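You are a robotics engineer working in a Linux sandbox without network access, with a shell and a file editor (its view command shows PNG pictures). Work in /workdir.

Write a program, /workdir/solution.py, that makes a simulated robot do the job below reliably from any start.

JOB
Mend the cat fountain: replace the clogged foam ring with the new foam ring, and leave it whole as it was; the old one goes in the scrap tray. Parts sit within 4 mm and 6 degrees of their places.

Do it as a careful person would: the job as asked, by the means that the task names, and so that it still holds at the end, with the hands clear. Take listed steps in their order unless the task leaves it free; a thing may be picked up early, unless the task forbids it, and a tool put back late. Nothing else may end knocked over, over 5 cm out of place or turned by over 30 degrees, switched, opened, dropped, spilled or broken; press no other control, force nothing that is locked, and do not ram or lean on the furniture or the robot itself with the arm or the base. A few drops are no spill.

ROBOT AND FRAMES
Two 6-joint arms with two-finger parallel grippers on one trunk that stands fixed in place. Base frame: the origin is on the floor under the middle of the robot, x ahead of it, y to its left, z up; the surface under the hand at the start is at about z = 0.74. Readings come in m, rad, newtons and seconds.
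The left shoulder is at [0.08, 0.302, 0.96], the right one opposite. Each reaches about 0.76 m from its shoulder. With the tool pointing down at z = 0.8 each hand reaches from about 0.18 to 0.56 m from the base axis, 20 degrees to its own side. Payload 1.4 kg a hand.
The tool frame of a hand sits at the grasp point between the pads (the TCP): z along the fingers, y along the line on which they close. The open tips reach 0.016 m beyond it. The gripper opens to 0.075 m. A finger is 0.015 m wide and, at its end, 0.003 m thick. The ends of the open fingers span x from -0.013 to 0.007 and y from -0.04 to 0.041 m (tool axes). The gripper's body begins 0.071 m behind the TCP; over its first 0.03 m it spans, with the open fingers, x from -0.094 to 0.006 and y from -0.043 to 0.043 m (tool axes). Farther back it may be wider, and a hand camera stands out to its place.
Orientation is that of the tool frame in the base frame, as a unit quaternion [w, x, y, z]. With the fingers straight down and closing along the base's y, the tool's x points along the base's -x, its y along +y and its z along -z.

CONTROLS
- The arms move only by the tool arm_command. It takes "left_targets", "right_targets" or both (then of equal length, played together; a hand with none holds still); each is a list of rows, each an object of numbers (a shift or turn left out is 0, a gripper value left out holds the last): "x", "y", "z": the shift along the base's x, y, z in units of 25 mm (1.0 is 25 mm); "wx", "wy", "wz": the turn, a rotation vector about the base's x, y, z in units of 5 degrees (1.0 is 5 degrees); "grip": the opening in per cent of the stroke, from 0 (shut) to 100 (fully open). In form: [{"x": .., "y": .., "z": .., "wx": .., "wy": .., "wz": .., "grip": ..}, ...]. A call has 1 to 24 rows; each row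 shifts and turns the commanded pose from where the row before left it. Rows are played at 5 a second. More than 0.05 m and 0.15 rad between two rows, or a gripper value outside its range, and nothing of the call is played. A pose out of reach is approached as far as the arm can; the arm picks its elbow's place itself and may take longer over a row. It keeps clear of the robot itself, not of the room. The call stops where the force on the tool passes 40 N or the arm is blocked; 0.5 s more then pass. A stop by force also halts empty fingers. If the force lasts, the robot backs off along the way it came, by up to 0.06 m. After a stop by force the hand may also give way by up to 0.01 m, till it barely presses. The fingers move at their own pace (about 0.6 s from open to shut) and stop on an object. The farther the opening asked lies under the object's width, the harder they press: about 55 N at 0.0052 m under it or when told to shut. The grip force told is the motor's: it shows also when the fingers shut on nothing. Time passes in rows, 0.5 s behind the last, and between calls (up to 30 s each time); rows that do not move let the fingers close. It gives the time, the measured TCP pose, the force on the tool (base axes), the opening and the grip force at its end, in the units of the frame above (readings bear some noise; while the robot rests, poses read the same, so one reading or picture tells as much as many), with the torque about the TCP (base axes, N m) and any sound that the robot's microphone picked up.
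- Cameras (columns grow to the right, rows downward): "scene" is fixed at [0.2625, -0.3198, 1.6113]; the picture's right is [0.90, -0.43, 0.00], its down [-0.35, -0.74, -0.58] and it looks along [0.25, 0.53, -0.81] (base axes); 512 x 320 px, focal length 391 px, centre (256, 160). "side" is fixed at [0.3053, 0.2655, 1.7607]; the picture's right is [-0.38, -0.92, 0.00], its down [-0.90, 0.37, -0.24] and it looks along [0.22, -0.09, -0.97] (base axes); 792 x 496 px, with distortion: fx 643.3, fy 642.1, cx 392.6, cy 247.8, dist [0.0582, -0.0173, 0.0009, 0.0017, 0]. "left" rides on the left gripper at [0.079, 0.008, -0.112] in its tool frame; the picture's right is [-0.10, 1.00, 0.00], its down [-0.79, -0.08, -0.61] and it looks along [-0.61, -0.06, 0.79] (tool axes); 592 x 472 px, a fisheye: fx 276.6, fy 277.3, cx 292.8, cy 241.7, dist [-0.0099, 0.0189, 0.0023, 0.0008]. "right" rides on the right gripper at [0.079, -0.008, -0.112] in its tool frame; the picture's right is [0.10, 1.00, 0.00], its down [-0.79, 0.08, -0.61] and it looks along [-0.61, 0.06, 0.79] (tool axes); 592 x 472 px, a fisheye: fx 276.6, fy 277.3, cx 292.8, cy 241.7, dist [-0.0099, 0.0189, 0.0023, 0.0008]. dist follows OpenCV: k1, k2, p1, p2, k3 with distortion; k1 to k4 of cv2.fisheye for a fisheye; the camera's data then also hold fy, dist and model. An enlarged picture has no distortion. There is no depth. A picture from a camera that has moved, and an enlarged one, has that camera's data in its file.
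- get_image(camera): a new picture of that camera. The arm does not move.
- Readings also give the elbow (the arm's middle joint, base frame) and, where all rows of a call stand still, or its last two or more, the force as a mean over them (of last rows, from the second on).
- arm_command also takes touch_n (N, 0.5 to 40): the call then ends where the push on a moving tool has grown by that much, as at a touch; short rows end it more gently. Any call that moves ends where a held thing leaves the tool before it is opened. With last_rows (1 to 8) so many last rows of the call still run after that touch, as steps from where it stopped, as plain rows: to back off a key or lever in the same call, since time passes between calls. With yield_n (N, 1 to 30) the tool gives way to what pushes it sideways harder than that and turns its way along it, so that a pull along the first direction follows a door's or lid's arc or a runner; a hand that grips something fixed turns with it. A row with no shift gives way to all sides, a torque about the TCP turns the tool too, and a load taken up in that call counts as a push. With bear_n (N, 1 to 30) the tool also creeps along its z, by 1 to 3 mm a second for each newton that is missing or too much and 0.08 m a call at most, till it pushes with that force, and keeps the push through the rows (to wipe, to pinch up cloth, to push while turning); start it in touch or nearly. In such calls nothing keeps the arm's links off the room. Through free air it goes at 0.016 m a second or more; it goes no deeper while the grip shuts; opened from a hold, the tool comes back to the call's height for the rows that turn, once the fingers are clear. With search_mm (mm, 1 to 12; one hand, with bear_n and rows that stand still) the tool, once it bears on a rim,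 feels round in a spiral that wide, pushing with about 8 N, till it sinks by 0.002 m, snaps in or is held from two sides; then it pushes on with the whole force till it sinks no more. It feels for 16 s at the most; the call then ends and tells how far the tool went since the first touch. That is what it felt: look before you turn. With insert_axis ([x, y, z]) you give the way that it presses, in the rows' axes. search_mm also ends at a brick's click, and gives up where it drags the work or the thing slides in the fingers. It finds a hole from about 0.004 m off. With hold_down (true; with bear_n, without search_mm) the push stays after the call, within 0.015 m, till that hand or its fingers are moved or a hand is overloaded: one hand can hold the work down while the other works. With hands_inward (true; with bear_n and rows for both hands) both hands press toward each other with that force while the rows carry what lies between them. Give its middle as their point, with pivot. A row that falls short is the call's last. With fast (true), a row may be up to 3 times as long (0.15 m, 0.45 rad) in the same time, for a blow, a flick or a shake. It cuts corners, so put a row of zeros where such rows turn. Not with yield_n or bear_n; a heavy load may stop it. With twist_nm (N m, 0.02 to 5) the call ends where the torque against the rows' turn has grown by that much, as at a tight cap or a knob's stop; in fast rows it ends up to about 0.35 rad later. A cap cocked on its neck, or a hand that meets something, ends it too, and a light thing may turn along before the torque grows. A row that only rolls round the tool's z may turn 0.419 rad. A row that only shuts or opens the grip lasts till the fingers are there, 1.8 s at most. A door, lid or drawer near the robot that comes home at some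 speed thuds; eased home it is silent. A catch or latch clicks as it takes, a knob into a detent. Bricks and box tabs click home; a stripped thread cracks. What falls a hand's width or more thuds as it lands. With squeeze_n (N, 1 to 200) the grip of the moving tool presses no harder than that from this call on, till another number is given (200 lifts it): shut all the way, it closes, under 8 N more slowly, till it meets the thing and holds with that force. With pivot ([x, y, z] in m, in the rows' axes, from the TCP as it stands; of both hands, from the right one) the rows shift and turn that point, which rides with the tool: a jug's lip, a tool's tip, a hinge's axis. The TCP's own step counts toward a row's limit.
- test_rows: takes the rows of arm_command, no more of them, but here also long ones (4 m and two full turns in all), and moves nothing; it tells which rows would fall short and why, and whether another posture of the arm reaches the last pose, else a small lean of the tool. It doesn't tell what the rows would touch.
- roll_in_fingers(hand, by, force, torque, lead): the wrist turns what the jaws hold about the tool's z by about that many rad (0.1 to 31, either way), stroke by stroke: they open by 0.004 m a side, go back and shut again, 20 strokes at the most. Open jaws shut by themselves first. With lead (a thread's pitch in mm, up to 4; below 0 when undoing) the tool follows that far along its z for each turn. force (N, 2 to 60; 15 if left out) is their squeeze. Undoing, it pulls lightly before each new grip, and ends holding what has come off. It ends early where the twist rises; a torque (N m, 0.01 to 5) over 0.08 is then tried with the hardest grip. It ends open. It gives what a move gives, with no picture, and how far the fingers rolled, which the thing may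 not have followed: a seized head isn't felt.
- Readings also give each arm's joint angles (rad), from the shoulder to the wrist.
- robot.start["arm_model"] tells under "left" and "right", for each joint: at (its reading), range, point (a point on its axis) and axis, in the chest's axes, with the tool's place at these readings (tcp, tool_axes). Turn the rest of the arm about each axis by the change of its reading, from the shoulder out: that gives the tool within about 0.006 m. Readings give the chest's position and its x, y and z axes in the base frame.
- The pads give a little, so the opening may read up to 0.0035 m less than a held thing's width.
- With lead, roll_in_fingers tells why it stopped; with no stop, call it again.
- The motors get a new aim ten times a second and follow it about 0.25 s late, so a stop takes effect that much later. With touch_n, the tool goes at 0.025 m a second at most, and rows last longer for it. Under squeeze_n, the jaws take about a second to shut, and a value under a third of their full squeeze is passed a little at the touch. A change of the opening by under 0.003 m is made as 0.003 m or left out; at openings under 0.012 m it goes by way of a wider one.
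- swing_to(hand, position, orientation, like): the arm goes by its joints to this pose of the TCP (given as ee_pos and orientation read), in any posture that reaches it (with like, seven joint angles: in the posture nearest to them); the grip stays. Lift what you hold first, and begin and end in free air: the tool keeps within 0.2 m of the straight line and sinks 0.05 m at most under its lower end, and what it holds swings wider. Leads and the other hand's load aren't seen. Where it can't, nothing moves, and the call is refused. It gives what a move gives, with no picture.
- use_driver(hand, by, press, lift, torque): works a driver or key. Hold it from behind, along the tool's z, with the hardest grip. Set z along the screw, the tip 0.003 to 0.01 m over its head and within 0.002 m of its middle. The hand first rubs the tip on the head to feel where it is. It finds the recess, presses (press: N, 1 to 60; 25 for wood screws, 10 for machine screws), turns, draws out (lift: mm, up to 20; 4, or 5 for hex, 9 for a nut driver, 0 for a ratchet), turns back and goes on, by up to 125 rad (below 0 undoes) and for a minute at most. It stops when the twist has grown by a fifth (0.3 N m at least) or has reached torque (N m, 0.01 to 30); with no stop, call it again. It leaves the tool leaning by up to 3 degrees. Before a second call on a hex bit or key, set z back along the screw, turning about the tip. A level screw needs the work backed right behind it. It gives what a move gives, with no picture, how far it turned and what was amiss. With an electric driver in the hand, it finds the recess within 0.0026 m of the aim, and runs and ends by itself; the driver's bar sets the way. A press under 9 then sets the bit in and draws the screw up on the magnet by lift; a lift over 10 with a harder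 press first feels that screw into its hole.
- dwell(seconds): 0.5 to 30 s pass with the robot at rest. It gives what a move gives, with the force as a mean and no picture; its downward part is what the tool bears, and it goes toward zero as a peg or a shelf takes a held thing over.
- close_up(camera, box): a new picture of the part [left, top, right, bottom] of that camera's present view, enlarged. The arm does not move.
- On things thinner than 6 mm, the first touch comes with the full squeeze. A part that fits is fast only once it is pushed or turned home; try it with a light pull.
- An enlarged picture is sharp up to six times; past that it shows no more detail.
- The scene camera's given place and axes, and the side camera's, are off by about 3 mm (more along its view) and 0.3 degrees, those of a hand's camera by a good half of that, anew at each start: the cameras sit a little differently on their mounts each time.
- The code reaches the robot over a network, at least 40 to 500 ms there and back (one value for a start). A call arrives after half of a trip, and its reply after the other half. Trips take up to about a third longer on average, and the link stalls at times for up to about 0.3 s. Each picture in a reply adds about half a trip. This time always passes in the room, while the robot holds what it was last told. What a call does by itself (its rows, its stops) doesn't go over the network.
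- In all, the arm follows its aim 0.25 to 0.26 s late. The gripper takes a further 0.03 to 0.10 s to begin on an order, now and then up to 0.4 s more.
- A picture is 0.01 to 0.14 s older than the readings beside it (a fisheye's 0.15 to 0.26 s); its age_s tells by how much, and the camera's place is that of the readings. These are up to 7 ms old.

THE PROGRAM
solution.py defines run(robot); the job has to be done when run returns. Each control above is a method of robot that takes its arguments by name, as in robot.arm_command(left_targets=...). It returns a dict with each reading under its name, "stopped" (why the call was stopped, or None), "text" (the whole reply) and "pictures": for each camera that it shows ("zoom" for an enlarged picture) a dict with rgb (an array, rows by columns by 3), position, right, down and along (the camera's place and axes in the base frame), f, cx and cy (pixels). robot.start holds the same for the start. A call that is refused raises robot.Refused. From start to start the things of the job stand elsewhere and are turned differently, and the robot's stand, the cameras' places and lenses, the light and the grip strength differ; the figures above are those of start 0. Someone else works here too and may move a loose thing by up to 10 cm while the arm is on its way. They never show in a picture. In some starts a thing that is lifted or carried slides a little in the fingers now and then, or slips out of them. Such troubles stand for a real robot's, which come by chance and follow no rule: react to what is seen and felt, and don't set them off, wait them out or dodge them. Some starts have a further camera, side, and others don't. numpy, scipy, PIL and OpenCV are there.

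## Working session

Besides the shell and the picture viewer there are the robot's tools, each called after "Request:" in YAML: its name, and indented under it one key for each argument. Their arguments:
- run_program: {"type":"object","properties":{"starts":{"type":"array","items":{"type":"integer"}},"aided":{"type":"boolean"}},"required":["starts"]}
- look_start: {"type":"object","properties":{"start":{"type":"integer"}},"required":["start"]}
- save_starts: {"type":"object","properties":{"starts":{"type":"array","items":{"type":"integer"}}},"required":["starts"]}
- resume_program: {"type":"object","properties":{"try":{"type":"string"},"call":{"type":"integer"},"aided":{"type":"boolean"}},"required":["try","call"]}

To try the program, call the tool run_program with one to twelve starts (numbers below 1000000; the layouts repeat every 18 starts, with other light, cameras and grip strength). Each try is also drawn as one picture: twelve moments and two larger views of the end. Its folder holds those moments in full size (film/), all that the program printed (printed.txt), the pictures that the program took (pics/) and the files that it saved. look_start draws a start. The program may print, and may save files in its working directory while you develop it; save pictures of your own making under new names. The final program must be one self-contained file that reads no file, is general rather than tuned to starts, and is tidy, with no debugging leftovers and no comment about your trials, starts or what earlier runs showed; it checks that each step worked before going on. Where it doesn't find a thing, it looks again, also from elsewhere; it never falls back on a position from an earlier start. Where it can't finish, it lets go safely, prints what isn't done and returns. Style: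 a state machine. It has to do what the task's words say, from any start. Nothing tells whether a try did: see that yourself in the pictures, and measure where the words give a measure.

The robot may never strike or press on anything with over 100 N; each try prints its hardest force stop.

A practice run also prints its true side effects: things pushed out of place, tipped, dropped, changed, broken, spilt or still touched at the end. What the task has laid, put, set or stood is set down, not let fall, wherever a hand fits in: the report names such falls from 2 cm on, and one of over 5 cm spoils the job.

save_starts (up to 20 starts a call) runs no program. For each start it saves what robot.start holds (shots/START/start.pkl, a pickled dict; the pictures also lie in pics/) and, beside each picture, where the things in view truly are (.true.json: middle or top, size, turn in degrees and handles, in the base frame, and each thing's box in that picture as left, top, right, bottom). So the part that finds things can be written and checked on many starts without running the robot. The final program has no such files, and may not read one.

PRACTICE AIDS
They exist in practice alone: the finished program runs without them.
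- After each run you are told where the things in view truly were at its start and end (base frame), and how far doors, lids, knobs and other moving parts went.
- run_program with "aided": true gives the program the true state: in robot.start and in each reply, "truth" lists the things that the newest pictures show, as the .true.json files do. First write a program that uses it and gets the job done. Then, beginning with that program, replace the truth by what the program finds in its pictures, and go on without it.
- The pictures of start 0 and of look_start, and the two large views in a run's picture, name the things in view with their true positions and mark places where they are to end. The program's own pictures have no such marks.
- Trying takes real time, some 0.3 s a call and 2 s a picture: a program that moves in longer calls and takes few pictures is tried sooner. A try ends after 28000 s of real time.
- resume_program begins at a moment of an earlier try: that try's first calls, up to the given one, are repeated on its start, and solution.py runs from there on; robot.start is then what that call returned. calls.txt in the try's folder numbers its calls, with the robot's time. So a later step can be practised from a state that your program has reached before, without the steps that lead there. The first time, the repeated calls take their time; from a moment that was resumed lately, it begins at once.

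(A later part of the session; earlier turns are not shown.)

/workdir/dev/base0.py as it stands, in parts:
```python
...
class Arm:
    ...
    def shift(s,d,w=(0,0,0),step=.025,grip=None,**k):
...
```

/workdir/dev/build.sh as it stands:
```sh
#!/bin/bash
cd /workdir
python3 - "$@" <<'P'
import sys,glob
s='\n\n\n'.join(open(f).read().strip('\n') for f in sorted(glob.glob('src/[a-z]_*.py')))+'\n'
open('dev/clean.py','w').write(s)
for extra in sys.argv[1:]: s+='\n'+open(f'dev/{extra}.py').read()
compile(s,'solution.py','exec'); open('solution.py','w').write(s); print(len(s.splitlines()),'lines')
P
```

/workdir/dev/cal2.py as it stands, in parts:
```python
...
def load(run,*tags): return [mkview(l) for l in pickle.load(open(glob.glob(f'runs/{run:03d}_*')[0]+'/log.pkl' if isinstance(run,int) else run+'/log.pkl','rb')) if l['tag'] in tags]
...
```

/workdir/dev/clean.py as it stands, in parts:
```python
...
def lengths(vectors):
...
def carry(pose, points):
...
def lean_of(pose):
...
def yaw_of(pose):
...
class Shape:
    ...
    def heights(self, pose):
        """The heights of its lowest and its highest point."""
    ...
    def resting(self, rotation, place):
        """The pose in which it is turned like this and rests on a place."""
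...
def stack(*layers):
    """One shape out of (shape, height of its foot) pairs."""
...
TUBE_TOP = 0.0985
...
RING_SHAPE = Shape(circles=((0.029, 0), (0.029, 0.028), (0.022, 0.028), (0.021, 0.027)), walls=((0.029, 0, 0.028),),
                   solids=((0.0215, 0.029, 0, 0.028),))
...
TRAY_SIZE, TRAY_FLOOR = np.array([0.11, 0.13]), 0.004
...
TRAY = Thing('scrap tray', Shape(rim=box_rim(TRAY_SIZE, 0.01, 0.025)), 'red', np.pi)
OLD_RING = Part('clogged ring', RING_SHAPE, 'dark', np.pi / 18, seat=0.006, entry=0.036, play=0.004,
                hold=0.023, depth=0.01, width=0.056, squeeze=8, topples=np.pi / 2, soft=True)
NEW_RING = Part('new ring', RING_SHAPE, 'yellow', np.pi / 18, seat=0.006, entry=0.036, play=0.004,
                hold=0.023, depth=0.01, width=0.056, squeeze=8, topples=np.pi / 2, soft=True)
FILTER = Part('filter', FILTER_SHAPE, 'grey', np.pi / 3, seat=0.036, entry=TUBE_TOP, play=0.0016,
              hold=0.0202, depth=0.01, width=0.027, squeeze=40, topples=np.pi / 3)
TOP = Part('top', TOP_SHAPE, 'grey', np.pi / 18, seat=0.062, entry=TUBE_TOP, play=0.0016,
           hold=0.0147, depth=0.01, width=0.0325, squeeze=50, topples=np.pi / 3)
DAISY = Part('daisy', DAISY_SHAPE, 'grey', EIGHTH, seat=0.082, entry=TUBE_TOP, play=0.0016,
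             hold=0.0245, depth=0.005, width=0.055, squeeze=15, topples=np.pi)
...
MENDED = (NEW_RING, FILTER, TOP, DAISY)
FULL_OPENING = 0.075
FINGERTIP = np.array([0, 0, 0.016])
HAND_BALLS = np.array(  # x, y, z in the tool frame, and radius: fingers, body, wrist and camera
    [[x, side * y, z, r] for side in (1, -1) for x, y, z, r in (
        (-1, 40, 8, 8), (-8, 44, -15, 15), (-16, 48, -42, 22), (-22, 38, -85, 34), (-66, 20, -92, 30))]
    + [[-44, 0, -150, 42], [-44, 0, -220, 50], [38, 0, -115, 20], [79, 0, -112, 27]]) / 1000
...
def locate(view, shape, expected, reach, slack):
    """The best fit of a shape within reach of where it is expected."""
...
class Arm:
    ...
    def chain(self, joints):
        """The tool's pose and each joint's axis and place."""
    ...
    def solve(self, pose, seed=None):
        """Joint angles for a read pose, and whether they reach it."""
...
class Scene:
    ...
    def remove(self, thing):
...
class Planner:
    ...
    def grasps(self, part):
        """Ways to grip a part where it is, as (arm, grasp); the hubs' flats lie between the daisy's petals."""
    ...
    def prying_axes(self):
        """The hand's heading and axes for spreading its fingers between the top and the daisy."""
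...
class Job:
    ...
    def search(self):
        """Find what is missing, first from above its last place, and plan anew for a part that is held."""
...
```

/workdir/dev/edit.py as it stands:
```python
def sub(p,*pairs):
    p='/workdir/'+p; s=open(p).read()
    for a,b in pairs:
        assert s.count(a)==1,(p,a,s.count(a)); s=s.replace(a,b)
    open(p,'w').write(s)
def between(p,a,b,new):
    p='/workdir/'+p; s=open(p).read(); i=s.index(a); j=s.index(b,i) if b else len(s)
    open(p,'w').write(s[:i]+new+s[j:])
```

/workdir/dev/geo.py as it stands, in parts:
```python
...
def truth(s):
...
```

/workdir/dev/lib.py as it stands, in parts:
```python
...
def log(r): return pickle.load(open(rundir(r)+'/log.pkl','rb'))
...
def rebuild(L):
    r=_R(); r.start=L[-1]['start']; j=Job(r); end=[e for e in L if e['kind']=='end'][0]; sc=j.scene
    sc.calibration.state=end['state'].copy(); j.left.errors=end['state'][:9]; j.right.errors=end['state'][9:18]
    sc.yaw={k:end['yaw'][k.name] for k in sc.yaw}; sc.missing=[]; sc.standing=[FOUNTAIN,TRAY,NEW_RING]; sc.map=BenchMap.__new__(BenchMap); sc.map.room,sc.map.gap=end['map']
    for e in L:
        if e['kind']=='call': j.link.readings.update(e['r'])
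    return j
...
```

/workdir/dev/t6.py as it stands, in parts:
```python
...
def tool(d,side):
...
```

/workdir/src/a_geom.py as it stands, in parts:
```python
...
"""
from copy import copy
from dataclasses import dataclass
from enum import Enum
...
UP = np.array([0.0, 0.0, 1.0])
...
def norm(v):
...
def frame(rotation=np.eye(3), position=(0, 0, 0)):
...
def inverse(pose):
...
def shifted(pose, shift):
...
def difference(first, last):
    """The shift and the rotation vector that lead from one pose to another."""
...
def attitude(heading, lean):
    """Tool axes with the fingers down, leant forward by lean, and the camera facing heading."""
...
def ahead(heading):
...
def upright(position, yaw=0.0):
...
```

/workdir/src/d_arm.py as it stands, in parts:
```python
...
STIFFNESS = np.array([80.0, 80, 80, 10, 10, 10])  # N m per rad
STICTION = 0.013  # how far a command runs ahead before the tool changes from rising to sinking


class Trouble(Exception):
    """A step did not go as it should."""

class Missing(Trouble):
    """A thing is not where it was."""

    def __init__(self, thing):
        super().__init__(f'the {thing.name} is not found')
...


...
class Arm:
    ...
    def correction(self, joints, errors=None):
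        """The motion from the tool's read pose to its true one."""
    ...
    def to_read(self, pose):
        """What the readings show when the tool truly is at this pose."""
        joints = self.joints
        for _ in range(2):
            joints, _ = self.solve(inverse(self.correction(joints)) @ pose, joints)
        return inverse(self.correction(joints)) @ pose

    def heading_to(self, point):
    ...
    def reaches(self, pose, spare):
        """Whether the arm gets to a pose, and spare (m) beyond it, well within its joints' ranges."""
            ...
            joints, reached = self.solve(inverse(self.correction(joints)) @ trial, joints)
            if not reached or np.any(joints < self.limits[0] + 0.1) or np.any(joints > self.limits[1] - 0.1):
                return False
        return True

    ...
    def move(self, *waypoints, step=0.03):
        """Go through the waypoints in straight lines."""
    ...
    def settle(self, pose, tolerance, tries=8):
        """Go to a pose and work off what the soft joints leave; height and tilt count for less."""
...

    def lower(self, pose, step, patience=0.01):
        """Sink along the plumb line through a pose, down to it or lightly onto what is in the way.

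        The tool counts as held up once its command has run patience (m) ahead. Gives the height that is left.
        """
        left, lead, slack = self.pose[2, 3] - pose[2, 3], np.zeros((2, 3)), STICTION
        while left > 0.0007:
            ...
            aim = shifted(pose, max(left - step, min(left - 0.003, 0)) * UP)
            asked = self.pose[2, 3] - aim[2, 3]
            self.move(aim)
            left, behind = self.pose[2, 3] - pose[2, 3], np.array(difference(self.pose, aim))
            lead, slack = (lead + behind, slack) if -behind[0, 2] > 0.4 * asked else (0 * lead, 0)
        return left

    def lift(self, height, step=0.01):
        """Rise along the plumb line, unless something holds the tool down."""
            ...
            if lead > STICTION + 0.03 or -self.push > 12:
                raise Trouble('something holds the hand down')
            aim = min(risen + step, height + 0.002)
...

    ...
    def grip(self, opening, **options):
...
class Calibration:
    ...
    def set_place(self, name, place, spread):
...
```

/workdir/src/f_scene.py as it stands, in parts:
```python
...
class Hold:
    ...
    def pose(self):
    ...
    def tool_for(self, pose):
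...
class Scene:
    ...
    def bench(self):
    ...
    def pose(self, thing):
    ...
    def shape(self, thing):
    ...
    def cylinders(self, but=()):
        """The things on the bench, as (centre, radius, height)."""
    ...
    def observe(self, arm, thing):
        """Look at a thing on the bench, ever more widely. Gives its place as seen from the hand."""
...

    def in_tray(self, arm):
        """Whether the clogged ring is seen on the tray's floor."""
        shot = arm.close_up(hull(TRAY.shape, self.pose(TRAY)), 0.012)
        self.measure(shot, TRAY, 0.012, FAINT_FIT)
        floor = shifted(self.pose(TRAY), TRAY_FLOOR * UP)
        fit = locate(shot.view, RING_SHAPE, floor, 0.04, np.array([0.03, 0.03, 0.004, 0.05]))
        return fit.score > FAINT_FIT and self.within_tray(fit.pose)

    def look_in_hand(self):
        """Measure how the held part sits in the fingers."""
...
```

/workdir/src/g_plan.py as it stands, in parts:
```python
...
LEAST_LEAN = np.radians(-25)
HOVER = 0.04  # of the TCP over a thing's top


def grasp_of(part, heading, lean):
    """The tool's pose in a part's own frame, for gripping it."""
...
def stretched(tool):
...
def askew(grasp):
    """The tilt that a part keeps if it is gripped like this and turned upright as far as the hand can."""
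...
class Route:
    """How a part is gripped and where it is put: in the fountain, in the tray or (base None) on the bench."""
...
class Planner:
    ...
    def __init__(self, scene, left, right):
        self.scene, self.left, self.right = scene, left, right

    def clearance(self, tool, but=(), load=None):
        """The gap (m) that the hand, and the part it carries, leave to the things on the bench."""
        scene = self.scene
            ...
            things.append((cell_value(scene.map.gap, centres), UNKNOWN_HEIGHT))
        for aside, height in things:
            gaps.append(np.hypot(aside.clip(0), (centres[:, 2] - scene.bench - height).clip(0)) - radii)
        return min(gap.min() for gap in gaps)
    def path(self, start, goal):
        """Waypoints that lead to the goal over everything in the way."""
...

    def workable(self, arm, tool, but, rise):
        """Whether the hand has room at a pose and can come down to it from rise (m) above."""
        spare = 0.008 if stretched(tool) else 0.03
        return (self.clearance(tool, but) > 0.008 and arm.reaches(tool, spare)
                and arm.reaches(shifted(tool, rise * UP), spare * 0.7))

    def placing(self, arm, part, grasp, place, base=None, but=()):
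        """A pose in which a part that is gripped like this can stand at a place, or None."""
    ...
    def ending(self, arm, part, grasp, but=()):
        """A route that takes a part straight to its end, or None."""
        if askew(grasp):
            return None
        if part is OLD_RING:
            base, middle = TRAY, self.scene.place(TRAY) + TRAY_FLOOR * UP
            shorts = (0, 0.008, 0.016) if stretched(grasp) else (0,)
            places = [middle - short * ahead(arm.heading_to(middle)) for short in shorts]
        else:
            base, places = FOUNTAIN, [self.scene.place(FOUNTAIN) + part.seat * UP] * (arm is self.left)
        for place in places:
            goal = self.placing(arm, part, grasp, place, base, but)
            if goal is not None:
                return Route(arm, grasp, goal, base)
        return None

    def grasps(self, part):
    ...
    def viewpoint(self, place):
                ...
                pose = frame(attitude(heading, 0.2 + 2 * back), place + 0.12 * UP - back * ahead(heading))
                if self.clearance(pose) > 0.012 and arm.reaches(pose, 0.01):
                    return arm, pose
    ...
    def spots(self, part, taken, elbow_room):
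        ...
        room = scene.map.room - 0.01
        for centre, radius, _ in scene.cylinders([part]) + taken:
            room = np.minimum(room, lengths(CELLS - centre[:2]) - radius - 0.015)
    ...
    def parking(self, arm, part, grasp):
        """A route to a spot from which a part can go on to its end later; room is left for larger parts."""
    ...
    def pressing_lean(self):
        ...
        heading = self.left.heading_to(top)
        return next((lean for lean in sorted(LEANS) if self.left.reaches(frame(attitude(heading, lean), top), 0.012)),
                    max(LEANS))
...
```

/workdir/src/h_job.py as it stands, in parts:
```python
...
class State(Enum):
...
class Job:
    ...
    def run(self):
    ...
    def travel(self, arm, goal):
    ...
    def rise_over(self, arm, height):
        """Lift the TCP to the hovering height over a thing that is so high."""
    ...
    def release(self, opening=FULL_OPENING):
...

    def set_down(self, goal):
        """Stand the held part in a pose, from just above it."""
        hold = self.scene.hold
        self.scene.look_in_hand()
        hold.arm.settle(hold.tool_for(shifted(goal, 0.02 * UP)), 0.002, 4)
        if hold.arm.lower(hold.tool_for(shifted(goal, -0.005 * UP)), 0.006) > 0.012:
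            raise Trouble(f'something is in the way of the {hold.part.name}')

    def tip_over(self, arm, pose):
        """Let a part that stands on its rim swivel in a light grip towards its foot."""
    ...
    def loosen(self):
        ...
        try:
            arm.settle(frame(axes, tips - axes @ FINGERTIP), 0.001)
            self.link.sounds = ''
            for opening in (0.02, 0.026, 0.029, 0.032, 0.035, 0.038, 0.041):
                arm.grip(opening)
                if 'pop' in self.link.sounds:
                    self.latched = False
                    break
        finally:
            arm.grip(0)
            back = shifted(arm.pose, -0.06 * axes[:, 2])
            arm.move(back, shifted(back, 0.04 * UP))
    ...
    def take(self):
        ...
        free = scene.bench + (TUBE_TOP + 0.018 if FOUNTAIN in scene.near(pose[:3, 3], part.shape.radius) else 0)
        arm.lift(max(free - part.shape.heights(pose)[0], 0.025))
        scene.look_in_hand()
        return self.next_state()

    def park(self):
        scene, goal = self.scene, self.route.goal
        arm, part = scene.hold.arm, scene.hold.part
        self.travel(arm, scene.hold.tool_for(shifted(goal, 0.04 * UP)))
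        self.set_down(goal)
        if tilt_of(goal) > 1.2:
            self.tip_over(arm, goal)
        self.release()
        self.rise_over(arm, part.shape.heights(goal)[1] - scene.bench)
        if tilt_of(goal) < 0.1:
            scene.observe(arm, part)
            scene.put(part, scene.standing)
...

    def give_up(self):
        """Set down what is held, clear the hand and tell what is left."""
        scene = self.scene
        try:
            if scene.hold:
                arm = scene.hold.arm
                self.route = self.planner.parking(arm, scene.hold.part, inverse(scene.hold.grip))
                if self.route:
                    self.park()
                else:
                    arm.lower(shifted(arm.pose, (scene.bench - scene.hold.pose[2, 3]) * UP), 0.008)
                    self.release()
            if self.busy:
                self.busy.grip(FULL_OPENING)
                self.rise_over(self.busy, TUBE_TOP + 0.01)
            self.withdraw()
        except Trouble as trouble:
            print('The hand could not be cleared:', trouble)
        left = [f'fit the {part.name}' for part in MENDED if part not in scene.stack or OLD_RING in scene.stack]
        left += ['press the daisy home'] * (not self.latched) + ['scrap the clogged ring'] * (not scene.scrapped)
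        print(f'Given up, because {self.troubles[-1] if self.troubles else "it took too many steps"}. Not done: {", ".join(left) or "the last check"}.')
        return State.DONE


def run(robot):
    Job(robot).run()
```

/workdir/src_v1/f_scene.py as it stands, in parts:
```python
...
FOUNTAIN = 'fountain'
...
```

```bash
cd /workdir; cat > /tmp/q.py <<'E'
exec(open('/workdir/dev/lib.py').read())
import re
M=pickle.load(open('runs/024_start13/map.pkl','rb'))
L=log('22:13'); j=rebuild(L); arm=j.left
tab={}; pts=[]
for h,sw,l,z,rs,P,t in M:
    m=re.search(r'row (\d+): ([^;]*)',t)
    if m:
        i=int(m.group(1))-1; why='B' if 'body' in m.group(2) else 'J' if 'joint' in m.group(2) else '?'
        tab[h,sw,l,z]='%.3f%s'%(rs[i],why)
        if why=='B' and i>0: pts.append((h,sw,l,z,P[i]))
    else: tab[h,sw,l,z]='  -   '
for h in (60,30,0,-20,-40,-55,-70):
    print('%4d'%h,' || '.join(' | '.join(' '.join(tab[h,sw,l,z] for z in (.015,.11)) for l in (0,20,45)) for sw in (0,50,-50)))
for h,sw,l,z,P in pts[::3]:
    q,ok=arm.solve(P,np.array([-np.radians(h),.5,1.5,.7,np.pi/2,0]))
    print(h,sw,l,z,'cam',carry(P,[.079,0,-.112]).round(3),'wrist',arm.chain(q)[2][3].round(3),q.round(2))
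E
python3 /tmp/q.py 2>&1 | cut -c1-200
```

```text
  60 0.187B 0.162B | 0.287B 0.187B | 0.400B 0.250B || 0.175B 0.175B | 0.200B 0.175B | 0.225B 0.187B || 0.200B 0.200B | 0.225B 0.200B | 0.225B 0.200B
  30 0.150B 0.162B | 0.262B 0.187B | 0.275B 0.212B || 0.187B 0.162B | 0.187B 0.162B | 0.200B 0.175B || 0.150B 0.137B | 0.200B 0.137B | 0.200B 0.150B
   0 0.137B 0.162B | 0.237B 0.187B | 0.250B 0.187B || 0.150B 0.137B | 0.200B 0.137B | 0.212B 0.137B || 0.150B 0.137B | 0.187B 0.137B | 0.187B 0.137B
 -20 0.137B 0.162B | 0.237B 0.187B | 0.250B 0.200B || 0.137B 0.125B | 0.237B 0.137B | 0.250B 0.150B || 0.162B 0.150B | 0.175B 0.150B | 0.187B 0.150B
 -40 0.187B 0.175B | 0.262B 0.187B | 0.287B 0.212B || 0.150B 0.150B | 0.312B 0.150B | 0.325B 0.400? || 0.400? 0.400? | 0.212B 0.187B | 0.212B 0.187B
 -55 0.400? 0.400? | 0.400? 0.400? | 0.325B 0.400? || 0.400? 0.400? | 0.400? 0.400? | 0.400? 0.400? || 0.400? 0.400? | 0.400? 0.400? | 0.287B 0.400?
 -70 0.400? 0.400? | 0.400? 0.400? | 0.400? 0.400B || 0.400? 0.400? | 0.400? 0.400? | 0.400? 0.400? || 0.400? 0.400? | 0.400? 0.400? | 0.400? 0.400?
60 0 0 0.015 cam [0.114 0.394 0.867] wrist [0.176 0.5   0.995] [-1.05  0.31  2.53  0.3   1.57  0.  ]
60 0 20 0.11 cam [0.097 0.365 0.928] wrist [0.133 0.427 1.091] [-1.05 -0.38  2.66  0.51  1.57  0.  ]
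60 50 0 0.11 cam [0.174 0.377 0.962] wrist [0.132 0.493 1.09 ] [-1.21 -0.11  2.47  0.78  1.57  0.71]
60 50 45 0.015 cam [0.219 0.368 0.778] wrist [0.184 0.4   0.974] [-0.67  0.25  2.83 -0.25  2.3   1.13]
60 -50 0 0.11 cam [0.082 0.459 0.962] wrist [0.203 0.481 1.09 ] [-0.9  -0.01  2.38  0.77  1.57 -0.73]
60 -50 45 0.015 cam [0.039 0.471 0.778] wrist [0.084 0.457 0.974] [-1.42  0.25  2.83 -0.25  0.84 -1.13]
30 0 0 0.11 cam [0.132 0.342 0.962] wrist [0.239 0.403 1.09 ] [-0.52 -0.11  2.47  0.78  1.57  0.  ]
30 0 45 0.015 cam [0.181 0.37  0.778] wrist [0.178 0.368 0.956] [-0.52  0.36  2.93 -0.93  1.57  0.  ]
30 50 0 0.11 cam [0.187 0.303 0.962] wrist [0.208 0.425 1.09 ] [-0.7  -0.16  2.51  0.79  1.57  0.7 ]
30 50 45 0.015 cam [0.21  0.267 0.778] wrist [0.199 0.313 0.975] [-0.09  0.2   2.91 -0.23  2.32  1.2 ]
30 -50 0 0.11 cam [0.105 0.396 0.962] wrist [0.22  0.354 1.09 ] [-0.32 -0.27  2.6   0.82  1.57 -0.67]
30 -50 45 0.015 cam [0.106 0.446 0.778] wrist [0.141 0.414 0.975] [-0.95  0.2   2.91 -0.23  0.82 -1.2 ]
0 0 0 0.11 cam [0.143 0.3   0.962] wrist [0.266 0.3   1.09 ] [ 0.   -0.11  2.47  0.78  1.57  0.  ]
0 0 45 0.015 cam [0.175 0.3   0.778] wrist [0.171 0.3   0.956] [ 0.    0.34  3.03 -1.02  1.57  0.  ]
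0 50 0 0.11 cam [0.147 0.239 0.962] wrist [0.226 0.334 1.09 ] [-0.2  -0.27  2.6   0.82  1.57  0.67]
0 50 45 0.015 cam [0.186 0.197 0.778] wrist [0.198 0.242 0.975] [ 0.4   0.23  2.87 -0.24  2.31  1.16]
0 -50 0 0.11 cam [0.147 0.361 0.962] wrist [0.226 0.266 1.09 ] [ 0.2  -0.27  2.6   0.82  1.57 -0.67]
0 -50 45 0.015 cam [0.161 0.403 0.778] wrist [0.177 0.359 0.976] [-0.47  0.18  2.95 -0.21  0.81 -1.25]
-20 0 0 0.11 cam [0.138 0.271 0.962] wrist [0.254 0.229 1.09 ] [ 0.35 -0.11  2.47  0.78  1.57  0.  ]
-20 0 45 0.015 cam [0.168 0.261 0.778] wrist [0.164 0.262 0.956] [ 0.35  0.34  3.03 -1.02  1.57  0.  ]
-20 50 0 0.11 cam [0.109 0.218 0.962] wrist [0.216 0.279 1.09 ] [ 0.13 -0.33  2.63  0.84  1.57  0.66]
-20 50 45 0.015 cam [0.178 0.147 0.778] wrist [0.2   0.187 0.973] [ 0.68  0.3   2.75 -0.26  2.29  1.07]
-20 -50 0 0.11 cam [0.174 0.323 0.962] wrist [0.216 0.207 1.09 ] [ 0.54 -0.22  2.56  0.8   1.57 -0.69]
-20 -50 45 0.015 cam [0.19  0.363 0.778] wrist [0.19  0.315 0.976] [-0.12  0.18  2.95 -0.21  0.81 -1.25]
-40 0 0 0.11 cam [0.134 0.238 0.962] wrist [0.228 0.159 1.09 ] [ 0.7  -0.06  2.42  0.77  1.57  0.  ]
-40 0 45 0.015 cam [0.177 0.202 0.778] wrist [0.174 0.204 0.956] [ 0.7   0.37  2.88 -0.89  1.57  0.  ]
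-40 50 0 0.11 cam [0.097 0.19  0.962] wrist [0.218 0.211 1.09 ] [ 0.51 -0.21  2.56  0.8   1.57  0.69]
-40 50 45 0.015 cam [0.176 0.068 0.778] wrist [0.206 0.1   0.971] [ 0.94  0.45  2.47 -0.19  2.26  0.96]
-40 -50 45 0.015 cam [0.223 0.298 0.778] wrist [0.203 0.256 0.975] [ 0.3   0.23  2.87 -0.25  0.83 -1.16]
-55 -50 45 0.015 cam [0.26  0.195 0.778] wrist [0.225 0.166 0.972] [ 0.68  0.37  2.61 -0.24  0.87 -1.01]
```

```bash
cd /workdir
cat > /tmp/ed.py <<'E'
import sys; sys.path.insert(0,'/workdir/dev')
from edit import *
sub('src/d_arm.py',
('''STICTION = 0.013  # how far a command runs ahead before the tool changes from rising to sinking
''','''STICTION = 0.013  # how far a command runs ahead before the tool changes from rising to sinking
LEAST_ELBOW, MOST_ELBOW = 0.5, 2.75  # a straighter arm moves in jerks, and a more folded one meets the trunk
'''),
('''class Missing(Trouble):''','''class Stuck(Trouble):
    """The hand does not come up."""


class Missing(Trouble):'''),
('''        """What the readings show when the tool truly is at this pose."""
        joints = self.joints
        for _ in range(2):
            joints, _ = self.solve(inverse(self.correction(joints)) @ pose, joints)
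        return inverse(self.correction(joints)) @ pose
''','''        """What the readings show when the tool truly is at this pose, or as near it as a bent elbow allows."""
        for short in np.arange(0, 0.1, 0.003):
            joints, near = self.joints, shifted(pose, -short * ahead(self.heading_to(pose[:3, 3])))
            for _ in range(2):
                joints, _ = self.solve(inverse(self.correction(joints)) @ near, joints)
            if joints[2] > LEAST_ELBOW:
                break
        return inverse(self.correction(joints)) @ near
'''),
('''            if not reached or np.any(joints < self.limits[0] + 0.1) or np.any(joints > self.limits[1] - 0.1):
                return False
''','''            if not (reached and LEAST_ELBOW < joints[2] < MOST_ELBOW and abs(joints - self.limits).min() > 0.1):
                return False
'''),
('''    def lower(self, pose, step, patience=0.01):
        """Sink along the plumb line through a pose, down to it or lightly onto what is in the way.

        The tool counts as held up once its command has run patience (m) ahead. Gives the height that is left.
        """
''','''    def lower(self, pose, step, patience=0.01, play=0.0):
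        """Sink along the plumb line through a pose, down to it or lightly onto what is in the way.

        The tool counts as held up once its command has run patience (m) ahead, and it may stray from
        the line by play (m). Gives the height that is left.
        """
'''),
('''            asked = self.pose[2, 3] - aim[2, 3]
            self.move(aim)
''','''            shift, spin = difference(self.pose, aim)
            if max(norm(shift[:2]), norm(spin) * 0.07) < play:
                aim = shifted(self.pose, shift[2] * UP)
            self.move(aim)
'''),
('''if -behind[0, 2] > 0.4 * asked else''','''if behind[0, 2] < 0.4 * shift[2] else'''),
('''raise Trouble('something holds the hand down')''','''raise Stuck('something holds the hand down')'''),
)
sub('src/g_plan.py',
('''HOVER = 0.04  # of the TCP over a thing's top
''','''HOVER = 0.04  # of the TCP over a thing's top
SPARE, LEAST_SPARE = 0.02, 0.002  # the reach that is kept in hand
TRUNK = ((0.155, 0.845), (0.11, 1.0))  # the robot's own steps: how far ahead they end, and their heights
'''),
('''        self.scene, self.left, self.right = scene, left, right
''','''        self.scene, self.left, self.right = scene, left, right
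        self.bad_spots = []
'''),
('''        for aside, height in things:
''','''        things += [(centres[:, 0] - front, top - scene.bench) for front, top in TRUNK]
        for aside, height in things:
'''),
('''leave to the things on the bench."""''','''leave to the robot and the things."""'''),
('''    def workable(self, arm, tool, but, rise):
        """Whether the hand has room at a pose and can come down to it from rise (m) above."""
        spare = 0.008 if stretched(tool) else 0.03
        return (self.clearance(tool, but) > 0.008 and arm.reaches(tool, spare)
                and arm.reaches(shifted(tool, rise * UP), spare * 0.7))
''','''    def nearest_arm(self, place):
        return min((self.left, self.right), key=lambda arm: norm(place - arm.shoulder))

    def workable(self, arm, tool, but, rise):
        """Whether the hand has room at a pose and can come down to it from rise (m) above."""
        spare = LEAST_SPARE if stretched(tool) and arm is self.nearest_arm(tool[:3, 3]) else SPARE
        return (self.clearance(tool, but) > 0.008 and arm.reaches(tool, spare)
                and arm.reaches(shifted(tool, rise * UP), spare * 0.6))
'''),
('''        if askew(grasp):
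            return None
        if part is OLD_RING:
            base, middle = TRAY, self.scene.place(TRAY) + TRAY_FLOOR * UP
            shorts = (0, 0.008, 0.016) if stretched(grasp) else (0,)
            places = [middle - short * ahead(arm.heading_to(middle)) for short in shorts]
        else:
            base, places = FOUNTAIN, [self.scene.place(FOUNTAIN) + part.seat * UP] * (arm is self.left)
        for place in places:
            goal = self.placing(arm, part, grasp, place, base, but)
            if goal is not None:
                return Route(arm, grasp, goal, base)
        return None
''','''        if abs(askew(grasp)) > 0.1 or part is not OLD_RING and arm is not self.left:
            return None
        if part is OLD_RING:
            base, place = TRAY, self.tray_spot(arm, stretched(grasp))
        else:
            base, place = FOUNTAIN, self.scene.place(FOUNTAIN) + part.seat * UP
        goal = self.placing(arm, part, grasp, place, base, but)
        return None if goal is None else Route(arm, grasp, goal, base)

    def tray_spot(self, arm, far):
        """Where the ring is to stand in the tray: in the middle, or at the near side if the tray is far."""
        tray = self.scene.pose(TRAY)
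        way = tray[:3, :3].T @ ahead(arm.heading_to(tray[:3, 3]))
        short = np.min((TRAY_SIZE / 2 - RING_SHAPE.radius - 0.011) / (abs(way[:2]) + 1e-6))
        return carry(tray, TRAY_FLOOR * UP - far * short * way)
'''),
('''scene.cylinders([part]) + taken:''','''scene.cylinders([part]) + taken + [(spot, 0, 0) for spot in self.bad_spots]:'''),
('''frame(attitude(heading, lean), top), 0.012)),''','''frame(attitude(heading, lean), top), 0.004)),'''),
('''arm.reaches(pose, 0.01):''','''arm.reaches(pose, LEAST_SPARE):'''),
)
between('src/h_job.py','    def set_down(self, goal):','    def tip_over','''    def set_down(self, goal):
        """Stand the held part in a pose, from just above it."""
        hold = self.scene.hold
        hold.arm.settle(hold.tool_for(shifted(goal, 0.04 * UP)), 0.003, 4)
        if hold.arm.lower(hold.tool_for(shifted(goal, -0.005 * UP)), 0.007, play=0.004) > 0.012:
            raise Trouble(f'something is in the way of the {hold.part.name}')

''')
sub('src/h_job.py',
('''        self.travel(arm, scene.hold.tool_for(shifted(goal, 0.04 * UP)))
        self.set_down(goal)
''','''        self.travel(arm, scene.hold.tool_for(shifted(goal, 0.04 * UP)))
        scene.look_in_hand()
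        try:
            self.set_down(goal)
        except Trouble:
            self.planner.bad_spots.append(goal[:3, 3])
            raise
'''),
('''        scene, goal = self.scene, self.route.goal
        arm, planned = scene.hold.arm, scene.place(TRAY)
        self.travel(arm, scene.hold.tool_for(shifted(goal, 0.05 * UP)))
        self.set_down(shifted(goal, scene.observe(arm, TRAY) - planned))
        self.release(0.067)
        self.rise_over(arm, OLD_RING.shape.height + TRAY_FLOOR)
        if not scene.in_tray(arm):
''','''        scene, arm, grasp = self.scene, self.route.arm, self.route.grasp
        self.travel(arm, shifted(self.route.goal @ grasp, 0.05 * UP))
        offset = scene.observe(arm, TRAY) - scene.place(TRAY)
        route = self.planner.ending(arm, OLD_RING, grasp)
        if route is None:
            raise Trouble('the scrap tray is out of reach')
        scene.look_in_hand()
        goal = RING_SHAPE.resting((route.goal @ grasp @ scene.hold.grip)[:3, :3], route.goal[:3, 3] + offset)
        self.set_down(goal)
        self.release(0.067)
        self.rise_over(arm, RING_SHAPE.height + TRAY_FLOOR)
        if not scene.in_tray(arm, goal):
'''),
('''        arm.lift(max(free - part.shape.heights(pose)[0], 0.025))
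''','''        try:
            arm.lift(max(free - part.shape.heights(pose)[0], 0.025))
        except Stuck:
            arm.lower(pose @ grasp, 0.01)
            self.release()
            self.latched |= seated and part is DAISY
            raise
'''),
('''                if 'pop' in self.link.sounds:
                    self.latched = False
                    break
        finally:
            arm.grip(0)
''','''                if 'pop' in self.link.sounds:
                    break
        finally:
            arm.grip(0)
            self.latched = 'pop' not in self.link.sounds
'''),
('''        try:
            arm.settle(frame(axes, tips - axes @ FINGERTIP), 0.001)
            self.link.sounds = ''
''','''        self.link.sounds = ''
        try:
            arm.settle(frame(axes, tips - axes @ FINGERTIP), 0.001)
'''),
)
between('src/h_job.py','    def give_up(self):','def run(robot)','''    def give_up(self):
        """Set down what is held, clear the hand and tell what is left."""
        scene = self.scene
        for step in (self.put_aside, self.put_aside, self.let_go, self.withdraw):
            with suppress(Trouble):
                step()
        left = [f'fit the {part.name}' for part in MENDED if part not in scene.stack or OLD_RING in scene.stack]
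        left += ['press the daisy home'] * (not self.latched) + ['scrap the clogged ring'] * (not scene.scrapped)
        left += [f'set down the {scene.hold.part.name}'] if scene.hold else []
        reason = self.troubles[-1] if self.troubles else 'it took too many steps'
        print(f'Given up, because {reason}. Not done: {", ".join(left) or "the last check"}.')
        return State.DONE

    def put_aside(self):
        hold = self.scene.hold
        self.route = hold and self.planner.parking(hold.arm, hold.part, inverse(hold.grip))
        if self.route:
            self.park()

    def let_go(self):
        """Lower a held part onto whatever is under it, open the fingers and lift the hand."""
        scene, arm = self.scene, self.busy
        if scene.hold:
            height = scene.hold.part.shape.heights(scene.hold.pose)[0] - scene.bench
            arm.lower(shifted(arm.pose, -height * UP), 0.008, patience=0.02, play=0.01)
            self.release()
        if arm:
            arm.grip(FULL_OPENING)
            self.rise_over(arm, TUBE_TOP + 0.01)


''')
sub('src/a_geom.py',('from copy import copy\n','from contextlib import suppress\nfrom copy import copy\n'))
sub('src/f_scene.py',('''    def in_tray(self, arm):
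        """Whether the clogged ring is seen on the tray's floor."""
''','''    def in_tray(self, arm, expected):
        """Whether the clogged ring is seen on the tray's floor."""
'''),
('''        floor = shifted(self.pose(TRAY), TRAY_FLOOR * UP)
        fit = locate(shot.view, RING_SHAPE, floor, 0.04, np.array([0.03, 0.03, 0.004, 0.05]))
''','''        fit = locate(shot.view, RING_SHAPE, upright(expected[:3, 3]), 0.025, np.array([0.02, 0.02, 0.004, 0.05]))
'''))
E
python3 /tmp/ed.py && dev/build.sh probe
cat > /tmp/q.py <<'E'
exec(open('/workdir/dev/lib.py').read())
import re,time
M=pickle.load(open('runs/024_start13/map.pkl','rb'))
L=log('22:13'); j=rebuild(L); arm=j.left; arm.errors=np.zeros(9); j.scene.standing=[]; j.scene.map=None
bad=lost=tot=0
for h,sw,l,z,rs,P,t in M:
    m=re.search(r'row (\d+): ([^;]*)',t)
    if not m or 'body' not in m.group(2): continue
    rows=[int(x)-1 for x in re.search(r'fall short: row ([\d, ]+)',t).group(1).split(',')]
    for i,p in enumerate(P):
        ok=j.planner.clearance(p)>.008 and arm.reaches(p,0); tot+=1
        if ok and i in rows: print('false ok',h,sw,l,z,'%.3f'%rs[i],len(rows),carry(p,[.079,0,-.112]).round(3)); bad+=1
        if not ok and i not in rows: lost+=1
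print(bad,lost,tot)
for r in ['19:2','19:4','19:5','19:6','19:7','20:10','22:9','22:11','22:14','22:15','22:8','22:13']:
    L=log(r); a=[e['n'] for e in L if e['kind']=='note' and e['text'].startswith(('STATE loosen','STATE take'))][:2]
    print(r,max(e['r']['left_joint angles'][3] for e in L if e['kind']=='call' and a[0]<e['n']<=a[1] and 'left_joint angles' in e['r']),end='; ')
E
python3 /tmp/q.py 2>&1 | cut -c1-400
```

```text
1948 lines
false ok 60 0 45 0.015 0.400 23 [0.192 0.529 0.778]
1 381 2070
19:2 2.965; 19:4 2.492; 19:5 2.84; 19:6 2.752; 19:7 2.719; 20:10 2.665; 22:9 2.665; 22:11 2.62; 22:14 2.7; 22:15 2.766; 22:8 2.899; 22:13 2.763; 
```

```bash
cd /workdir; cat > /tmp/q.py <<'E'
exec(open('/workdir/dev/lib.py').read())
import re,time
M=pickle.load(open('runs/024_start13/map.pkl','rb'))
L=log('22:13'); j=rebuild(L); arm=j.left; arm.errors=np.zeros(9); j.scene.standing=[]; j.scene.map=None
MOST_ELBOW=2.95
for h,sw,l,z,rs,P,t in M:
    m=re.search(r'row (\d+): ([^;]*)',t)
    if not m or 'body' not in m.group(2): continue
    rows=[int(x)-1 for x in re.search(r'fall short: row ([\d, ]+)',t).group(1).split(',')]
    for i,p in enumerate(P):
        ok=j.planner.clearance(p)>.008 and arm.reaches(p,0)
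        if ok and i in rows: print('false ok',h,sw,l,z,'%.3f'%rs[i],len(rows),carry(p,[.079,0,-.112]).round(3),arm.solve(p,np.array([-np.radians(h),.5,1.5,.7,np.pi/2,0]))[0].round(2))
T0=TRUNK
for r in ['18:0','18:1','19:2','22:3','19:4','19:5','19:6','19:7','22:8','22:9','20:10','22:11','22:12','22:13','22:14','22:15']:
    L=log(r); j=rebuild(L); out=[]
    for MOST_ELBOW,TRUNK in ((2.95,()),(2.95,T0),(2.85,T0),(2.75,T0)):
        try: h,ax=j.planner.prying_axes(); out.append('%4.0f/%+.0f'%(np.degrees(h-j.left.heading_to(j.scene.place(FOUNTAIN))),ax[2,1]))
        except Trouble: out.append('none')
    print(r,j.scene.place(FOUNTAIN).round(2),*out)
E
python3 /tmp/q.py 2>&1 | cut -c1-400
```

```text
false ok 60 0 45 0.015 0.400 23 [0.192 0.529 0.778] [-1.05  0.54  2.41 -0.6   1.57  0.  ]
false ok 30 50 45 0.11 0.175 5 [0.188 0.254 0.873] [-0.02 -0.46  2.79  0.62  2.34  1.3 ]
Traceback (most recent call last):
  File "/tmp/q.py", line 15, in <module>
    L=log(r); j=rebuild(L); out=[]
                ~~~~~~~^^^
  File "<string>", line 100, in rebuild
KeyError: 'yaw'
```

```bash
cd /workdir; sed -i "s/sc.yaw={k:end\['yaw'\]\[k.name\] for k in sc.yaw}/sc.yaw={k:end.get('yaw',{}).get(k.name,0.) for k in sc.yaw}/" dev/lib.py; python3 /tmp/q.py 2>&1 | cut -c1-400 | tail -n +3
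```

```text
18:0 [0.55 0.29 0.74]    0/+1    0/+1    0/+1   20/+1
18:1 [0.5  0.24 0.74]    0/-1    0/-1   20/+1   20/+1
19:2 [0.39 0.28 0.74]   40/+1   40/+1   40/+1   40/+1
22:3 [0.43 0.14 0.74]   20/+1  -20/-1  -20/-1  -40/-1
19:4 [0.54 0.24 0.74]  -20/-1  -20/-1  -20/-1  -20/-1
19:5 [0.44 0.29 0.74]   20/+1   20/+1   40/+1   40/+1
19:6 [0.47 0.39 0.74]   20/+1   20/+1   20/+1   40/+1
19:7 [0.55 0.29 0.74]    0/+1    0/+1    0/+1    0/+1
22:8 [0.49 0.16 0.74]    0/+1    0/+1   20/+1   20/+1
22:9 [0.56 0.23 0.74]    0/+1    0/+1    0/+1    0/+1
20:10 [0.54 0.16 0.74]    0/+1    0/+1    0/+1    0/+1
22:11 [0.53 0.09 0.74]    0/+1    0/+1    0/+1    0/+1
22:12 [0.45 0.21 0.74]   20/+1  -20/-1  -20/-1   40/+1
22:13 [0.42 0.09 0.74]   20/+1  -20/-1  -20/-1  -40/-1
22:14 [0.54 0.17 0.74]    0/+1    0/+1    0/+1    0/+1
22:15 [0.53 0.37 0.74]    0/+1    0/+1    0/+1   20/+1
```

```bash
cd /workdir; cat > /tmp/ed.py <<'E'
import sys; sys.path.insert(0,'/workdir/dev')
from edit import *
sub('src/d_arm.py',
('''LEAST_ELBOW, MOST_ELBOW = 0.5, 2.75  # a straighter arm moves in jerks, and a more folded one meets the trunk
''','''LEAST_ELBOW = 0.5  # a straighter arm moves in jerks
'''),('LEAST_ELBOW < joints[2] < MOST_ELBOW and','joints[2] > LEAST_ELBOW and'))
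E
python3 /tmp/ed.py; dev/build.sh probe; cat dev/geo.py | head -30; cat > dev/plan_all.py <<'E'
exec(open('/workdir/dev/lib.py').read())
import time
from geo import truth
from multiprocessing import Pool
def one(r):
    L=log(r); j=rebuild(L); sc=j.scene; T=truth(int(r.split(':')[1])); P=j.planner; t=time.time()
    sc.calibration.set_place(NEW_RING,np.array(T['new foam ring']['centre']),.01)
    lf=T.get('leaflet'); rs=[]
    def tell(rt,part):
        tool=rt.goal@rt.grasp; arm=rt.arm; q=arm.solve(inverse(arm.correction(arm.joints))@tool,np.array([-arm.heading_to(tool[:3,3]),.5,1.5,.7,1.57,0]))[0]
        s='%s%.0f'%(arm.side[0],np.degrees(lean_of(rt.grasp)))
        if rt.base is TRAY: s+='T(e%.2f)'%q[2]
        if rt.base is None:
            s+='(%.2f,%.2f)'%tuple(rt.goal[:2,3])
            if lf:
                b=carry(inverse(upright(lf['centre'],np.radians(lf['yaw']))),carry(tool,HAND_BALLS[:,:3])); g=(lengths((abs(b)-np.array(lf['size'])/2).clip(0))-HAND_BALLS[:,3]).min()
                if g<.05: s+='L%.0f'%(1e3*g)
        rs.append(s)
    try:
        for part in (DAISY,TOP,FILTER,OLD_RING):
            rt=P.route(part,part is not OLD_RING,P.grasps(part)); sc.remove(part); tell(rt,part)
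            if rt.base is None: sc.calibration.set_place(part,rt.goal[:3,3],.01); sc.yaw[part]=yaw_of(rt.goal); sc.standing.append(part)
        for part in (*MENDED,*[OLD_RING]*(OLD_RING in sc.standing)):
          while True:
            rt=P.route(part,False,P.grasps(part)); sc.remove(part); tell(rt,part)
            if rt.base: break
            sc.calibration.set_place(part,rt.goal[:3,3],.01); sc.standing.append(part)
          if part in MENDED: sc.stack.append(part)
    except Trouble as e: rs.append(str(e))
    return r,*rs,'%.0fs'%(time.time()-t)
R=sys.argv[1:] or ['18:0','18:1','19:2','22:3','19:4','19:5','19:6','19:7','22:8','22:9','20:10','22:11','22:12','22:13','22:14','22:15']
with Pool(4) as p:
    for o in p.map(one,R): print(*o)
E
nproc; python3 dev/plan_all.py
```

```text
1948 lines
import numpy as np, cv2, json, pickle, glob
from scipy.spatial.transform import Rotation as Rot
def camR(c): 
    R=np.array([c['right'],c['down'],c['along']],float).T
    u,_,vt=np.linalg.svd(R); return u@vt
def proj_c(c,P):
    P=np.atleast_2d(P)
    f=c['f']; fy=c.get('fy',f); m=c.get('model')
    if m=='fisheye':
        r=np.hypot(P[:,0],P[:,1]); th=np.arctan2(r,P[:,2]); k=c['dist']; t2=th*th
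        d=th*(1+t2*(k[0]+t2*(k[1]+t2*(k[2]+t2*k[3]))))/np.maximum(r,1e-12)
        x,y=P[:,0]*d,P[:,1]*d
    else:
        x,y=P[:,0]/P[:,2],P[:,1]/P[:,2]
        if m=='radial':
            k1,k2,p1,p2,k3=c['dist']; r2=x*x+y*y; g=1+r2*(k1+r2*(k2+r2*k3))
            x,y=x*g+2*p1*x*y+p2*(r2+2*x*x), y*g+p1*(r2+2*y*y)+2*p2*x*y
    return np.c_[c['cx']+f*x,c['cy']+fy*y]
def proj(c,P): return proj_c(c,(np.atleast_2d(P)-np.array(c['position']))@camR(c))
def truth(s):
    T={}
    for f in glob.glob(f'shots/{s}/pics/*.true.json'):
        for t in json.load(open(f))['things']: T[t['name']]=t
    return T
def start(s): return pickle.load(open(f'shots/{s}/start.pkl','rb'))
def circ(c,r,z,n=90):
    a=np.linspace(0,2*np.pi,n); return np.c_[c[0]+r*np.cos(a),c[1]+r*np.sin(a),np.full(n,z)]
def draw(im,uv,col,k=1):
    cv2.polylines(im,[np.round(((uv+.5)*k-.5)*16).astype(np.int32)],False,col,1,cv2.LINE_AA,4)
2multiprocessing.pool.RemoteTraceback: 
"""
Traceback (most recent call last):
  File "/workdir/dev/plan_all.py", line 22, in one
    if rt.base is None: sc.calibration.set_place(part,rt.goal[:3,3],.01); sc.yaw[part]=yaw_of(rt.goal); sc.standing.append(part)
                        ~~~~~~~~~~~~~~~~~~~~~~~~^^^^^^^^^^^^^^^^^^^^^^^^
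  File "<string>", line 824, in set_place
ValueError: could not broadcast input array from shape (2,) into shape (0,)
"""

The above exception was the direct cause of the following exception:

Traceback (most recent call last):
  File "/workdir/dev/plan_all.py", line 33, in <module>
    for o in p.map(one,R): print(*o)
             ~~~~~^^^^^^^
ValueError: could not broadcast input array from shape (2,) into shape (0,)
```

```bash
cd /workdir; sed -i "s/sc.calibration.state=end\['state'\].copy();/sc.calibration.state[:len(end['state'])]=end['state'];/" dev/lib.py; sed -i 's/Pool(4)/Pool(2)/' dev/plan_all.py; python3 dev/plan_all.py
```

```text
18:0 l20(0.54,0.13) l20(0.37,0.20) l20(0.45,0.45) l28T(e0.82) l20 l20 l20 l20 0s
18:1 l20(0.39,0.15) l20(0.37,0.59) l20(0.46,0.42) l20T(e1.74) l20 l20 l20 l20 0s
19:2 l20(0.54,0.36) l20(0.36,0.09) l20(0.45,0.46) l28T(e1.22) l20 l20 l20 l20 0s
22:3 l20(0.53,0.28) l20(0.42,0.51) l20(0.41,0.33) l20(0.45,-0.05) l42 l20 l20 l20 r49T(e0.86) 2s
19:4 l20(0.42,0.60) l28(0.59,0.54) l20(0.46,0.41) l42T(e1.10) l20 l20 l28 l20 5s
19:5 l20(0.57,0.40) l20(0.35,0.12) l20(0.44,0.47) l20T(e0.93) l20 l20 l20 l20 0s
19:6 l20(0.36,0.26) l20(0.52,0.20) l20(0.39,0.56) l20T(e1.32) l20 l20 l20 l20 0s
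19:7 l20(0.39,0.27) l20(0.44,0.47) l20(0.45,0.14) l35T(e0.72) l20 l20 l20 l20 0s
22:8 l20(0.32,0.15) l20(0.40,0.36) l20(0.38,0.02) l20(0.52,0.02) l28 l20 l20 l20 r49T(e0.93) 2s
22:9 l20(0.40,0.26) l20(0.40,0.12) l20(0.47,0.39) l28T(e1.15) l20 l20 l20 l20 0s
20:10 l20(0.39,0.22) l20(0.36,0.09) l20(0.48,0.33) l20(0.38,-0.12) l20 l20 l20 l20 r20T(e1.38) 1s
22:11 l20(0.43,-0.09) l20(0.45,0.45) l20(0.48,0.27) l49T(e1.26) l20 l20 l20 l20 1s
22:12 l20(0.49,0.05) l20(0.39,0.56) l20(0.47,0.39) l20(0.47,-0.05) l20 l20 l20 l20 r49T(e0.96) 3s
22:13 l20(0.41,-0.06) l20(0.27,0.24) l20(0.45,0.28)L30 l20(0.50,-0.03) r20(0.28,0.09) l20 l20 l20 l20 r49T(e0.93) 2s
22:14 l20(0.39,0.23) l20(0.42,0.52) l20(0.48,0.34) l20(0.43,-0.11) l20 l20 l20 l20 r20T(e0.98) 0s
22:15 l20(0.56,0.21) l20(0.45,0.68) l20(0.42,0.51) l42T(e0.82) l20 l20 l20 l20 1s
```

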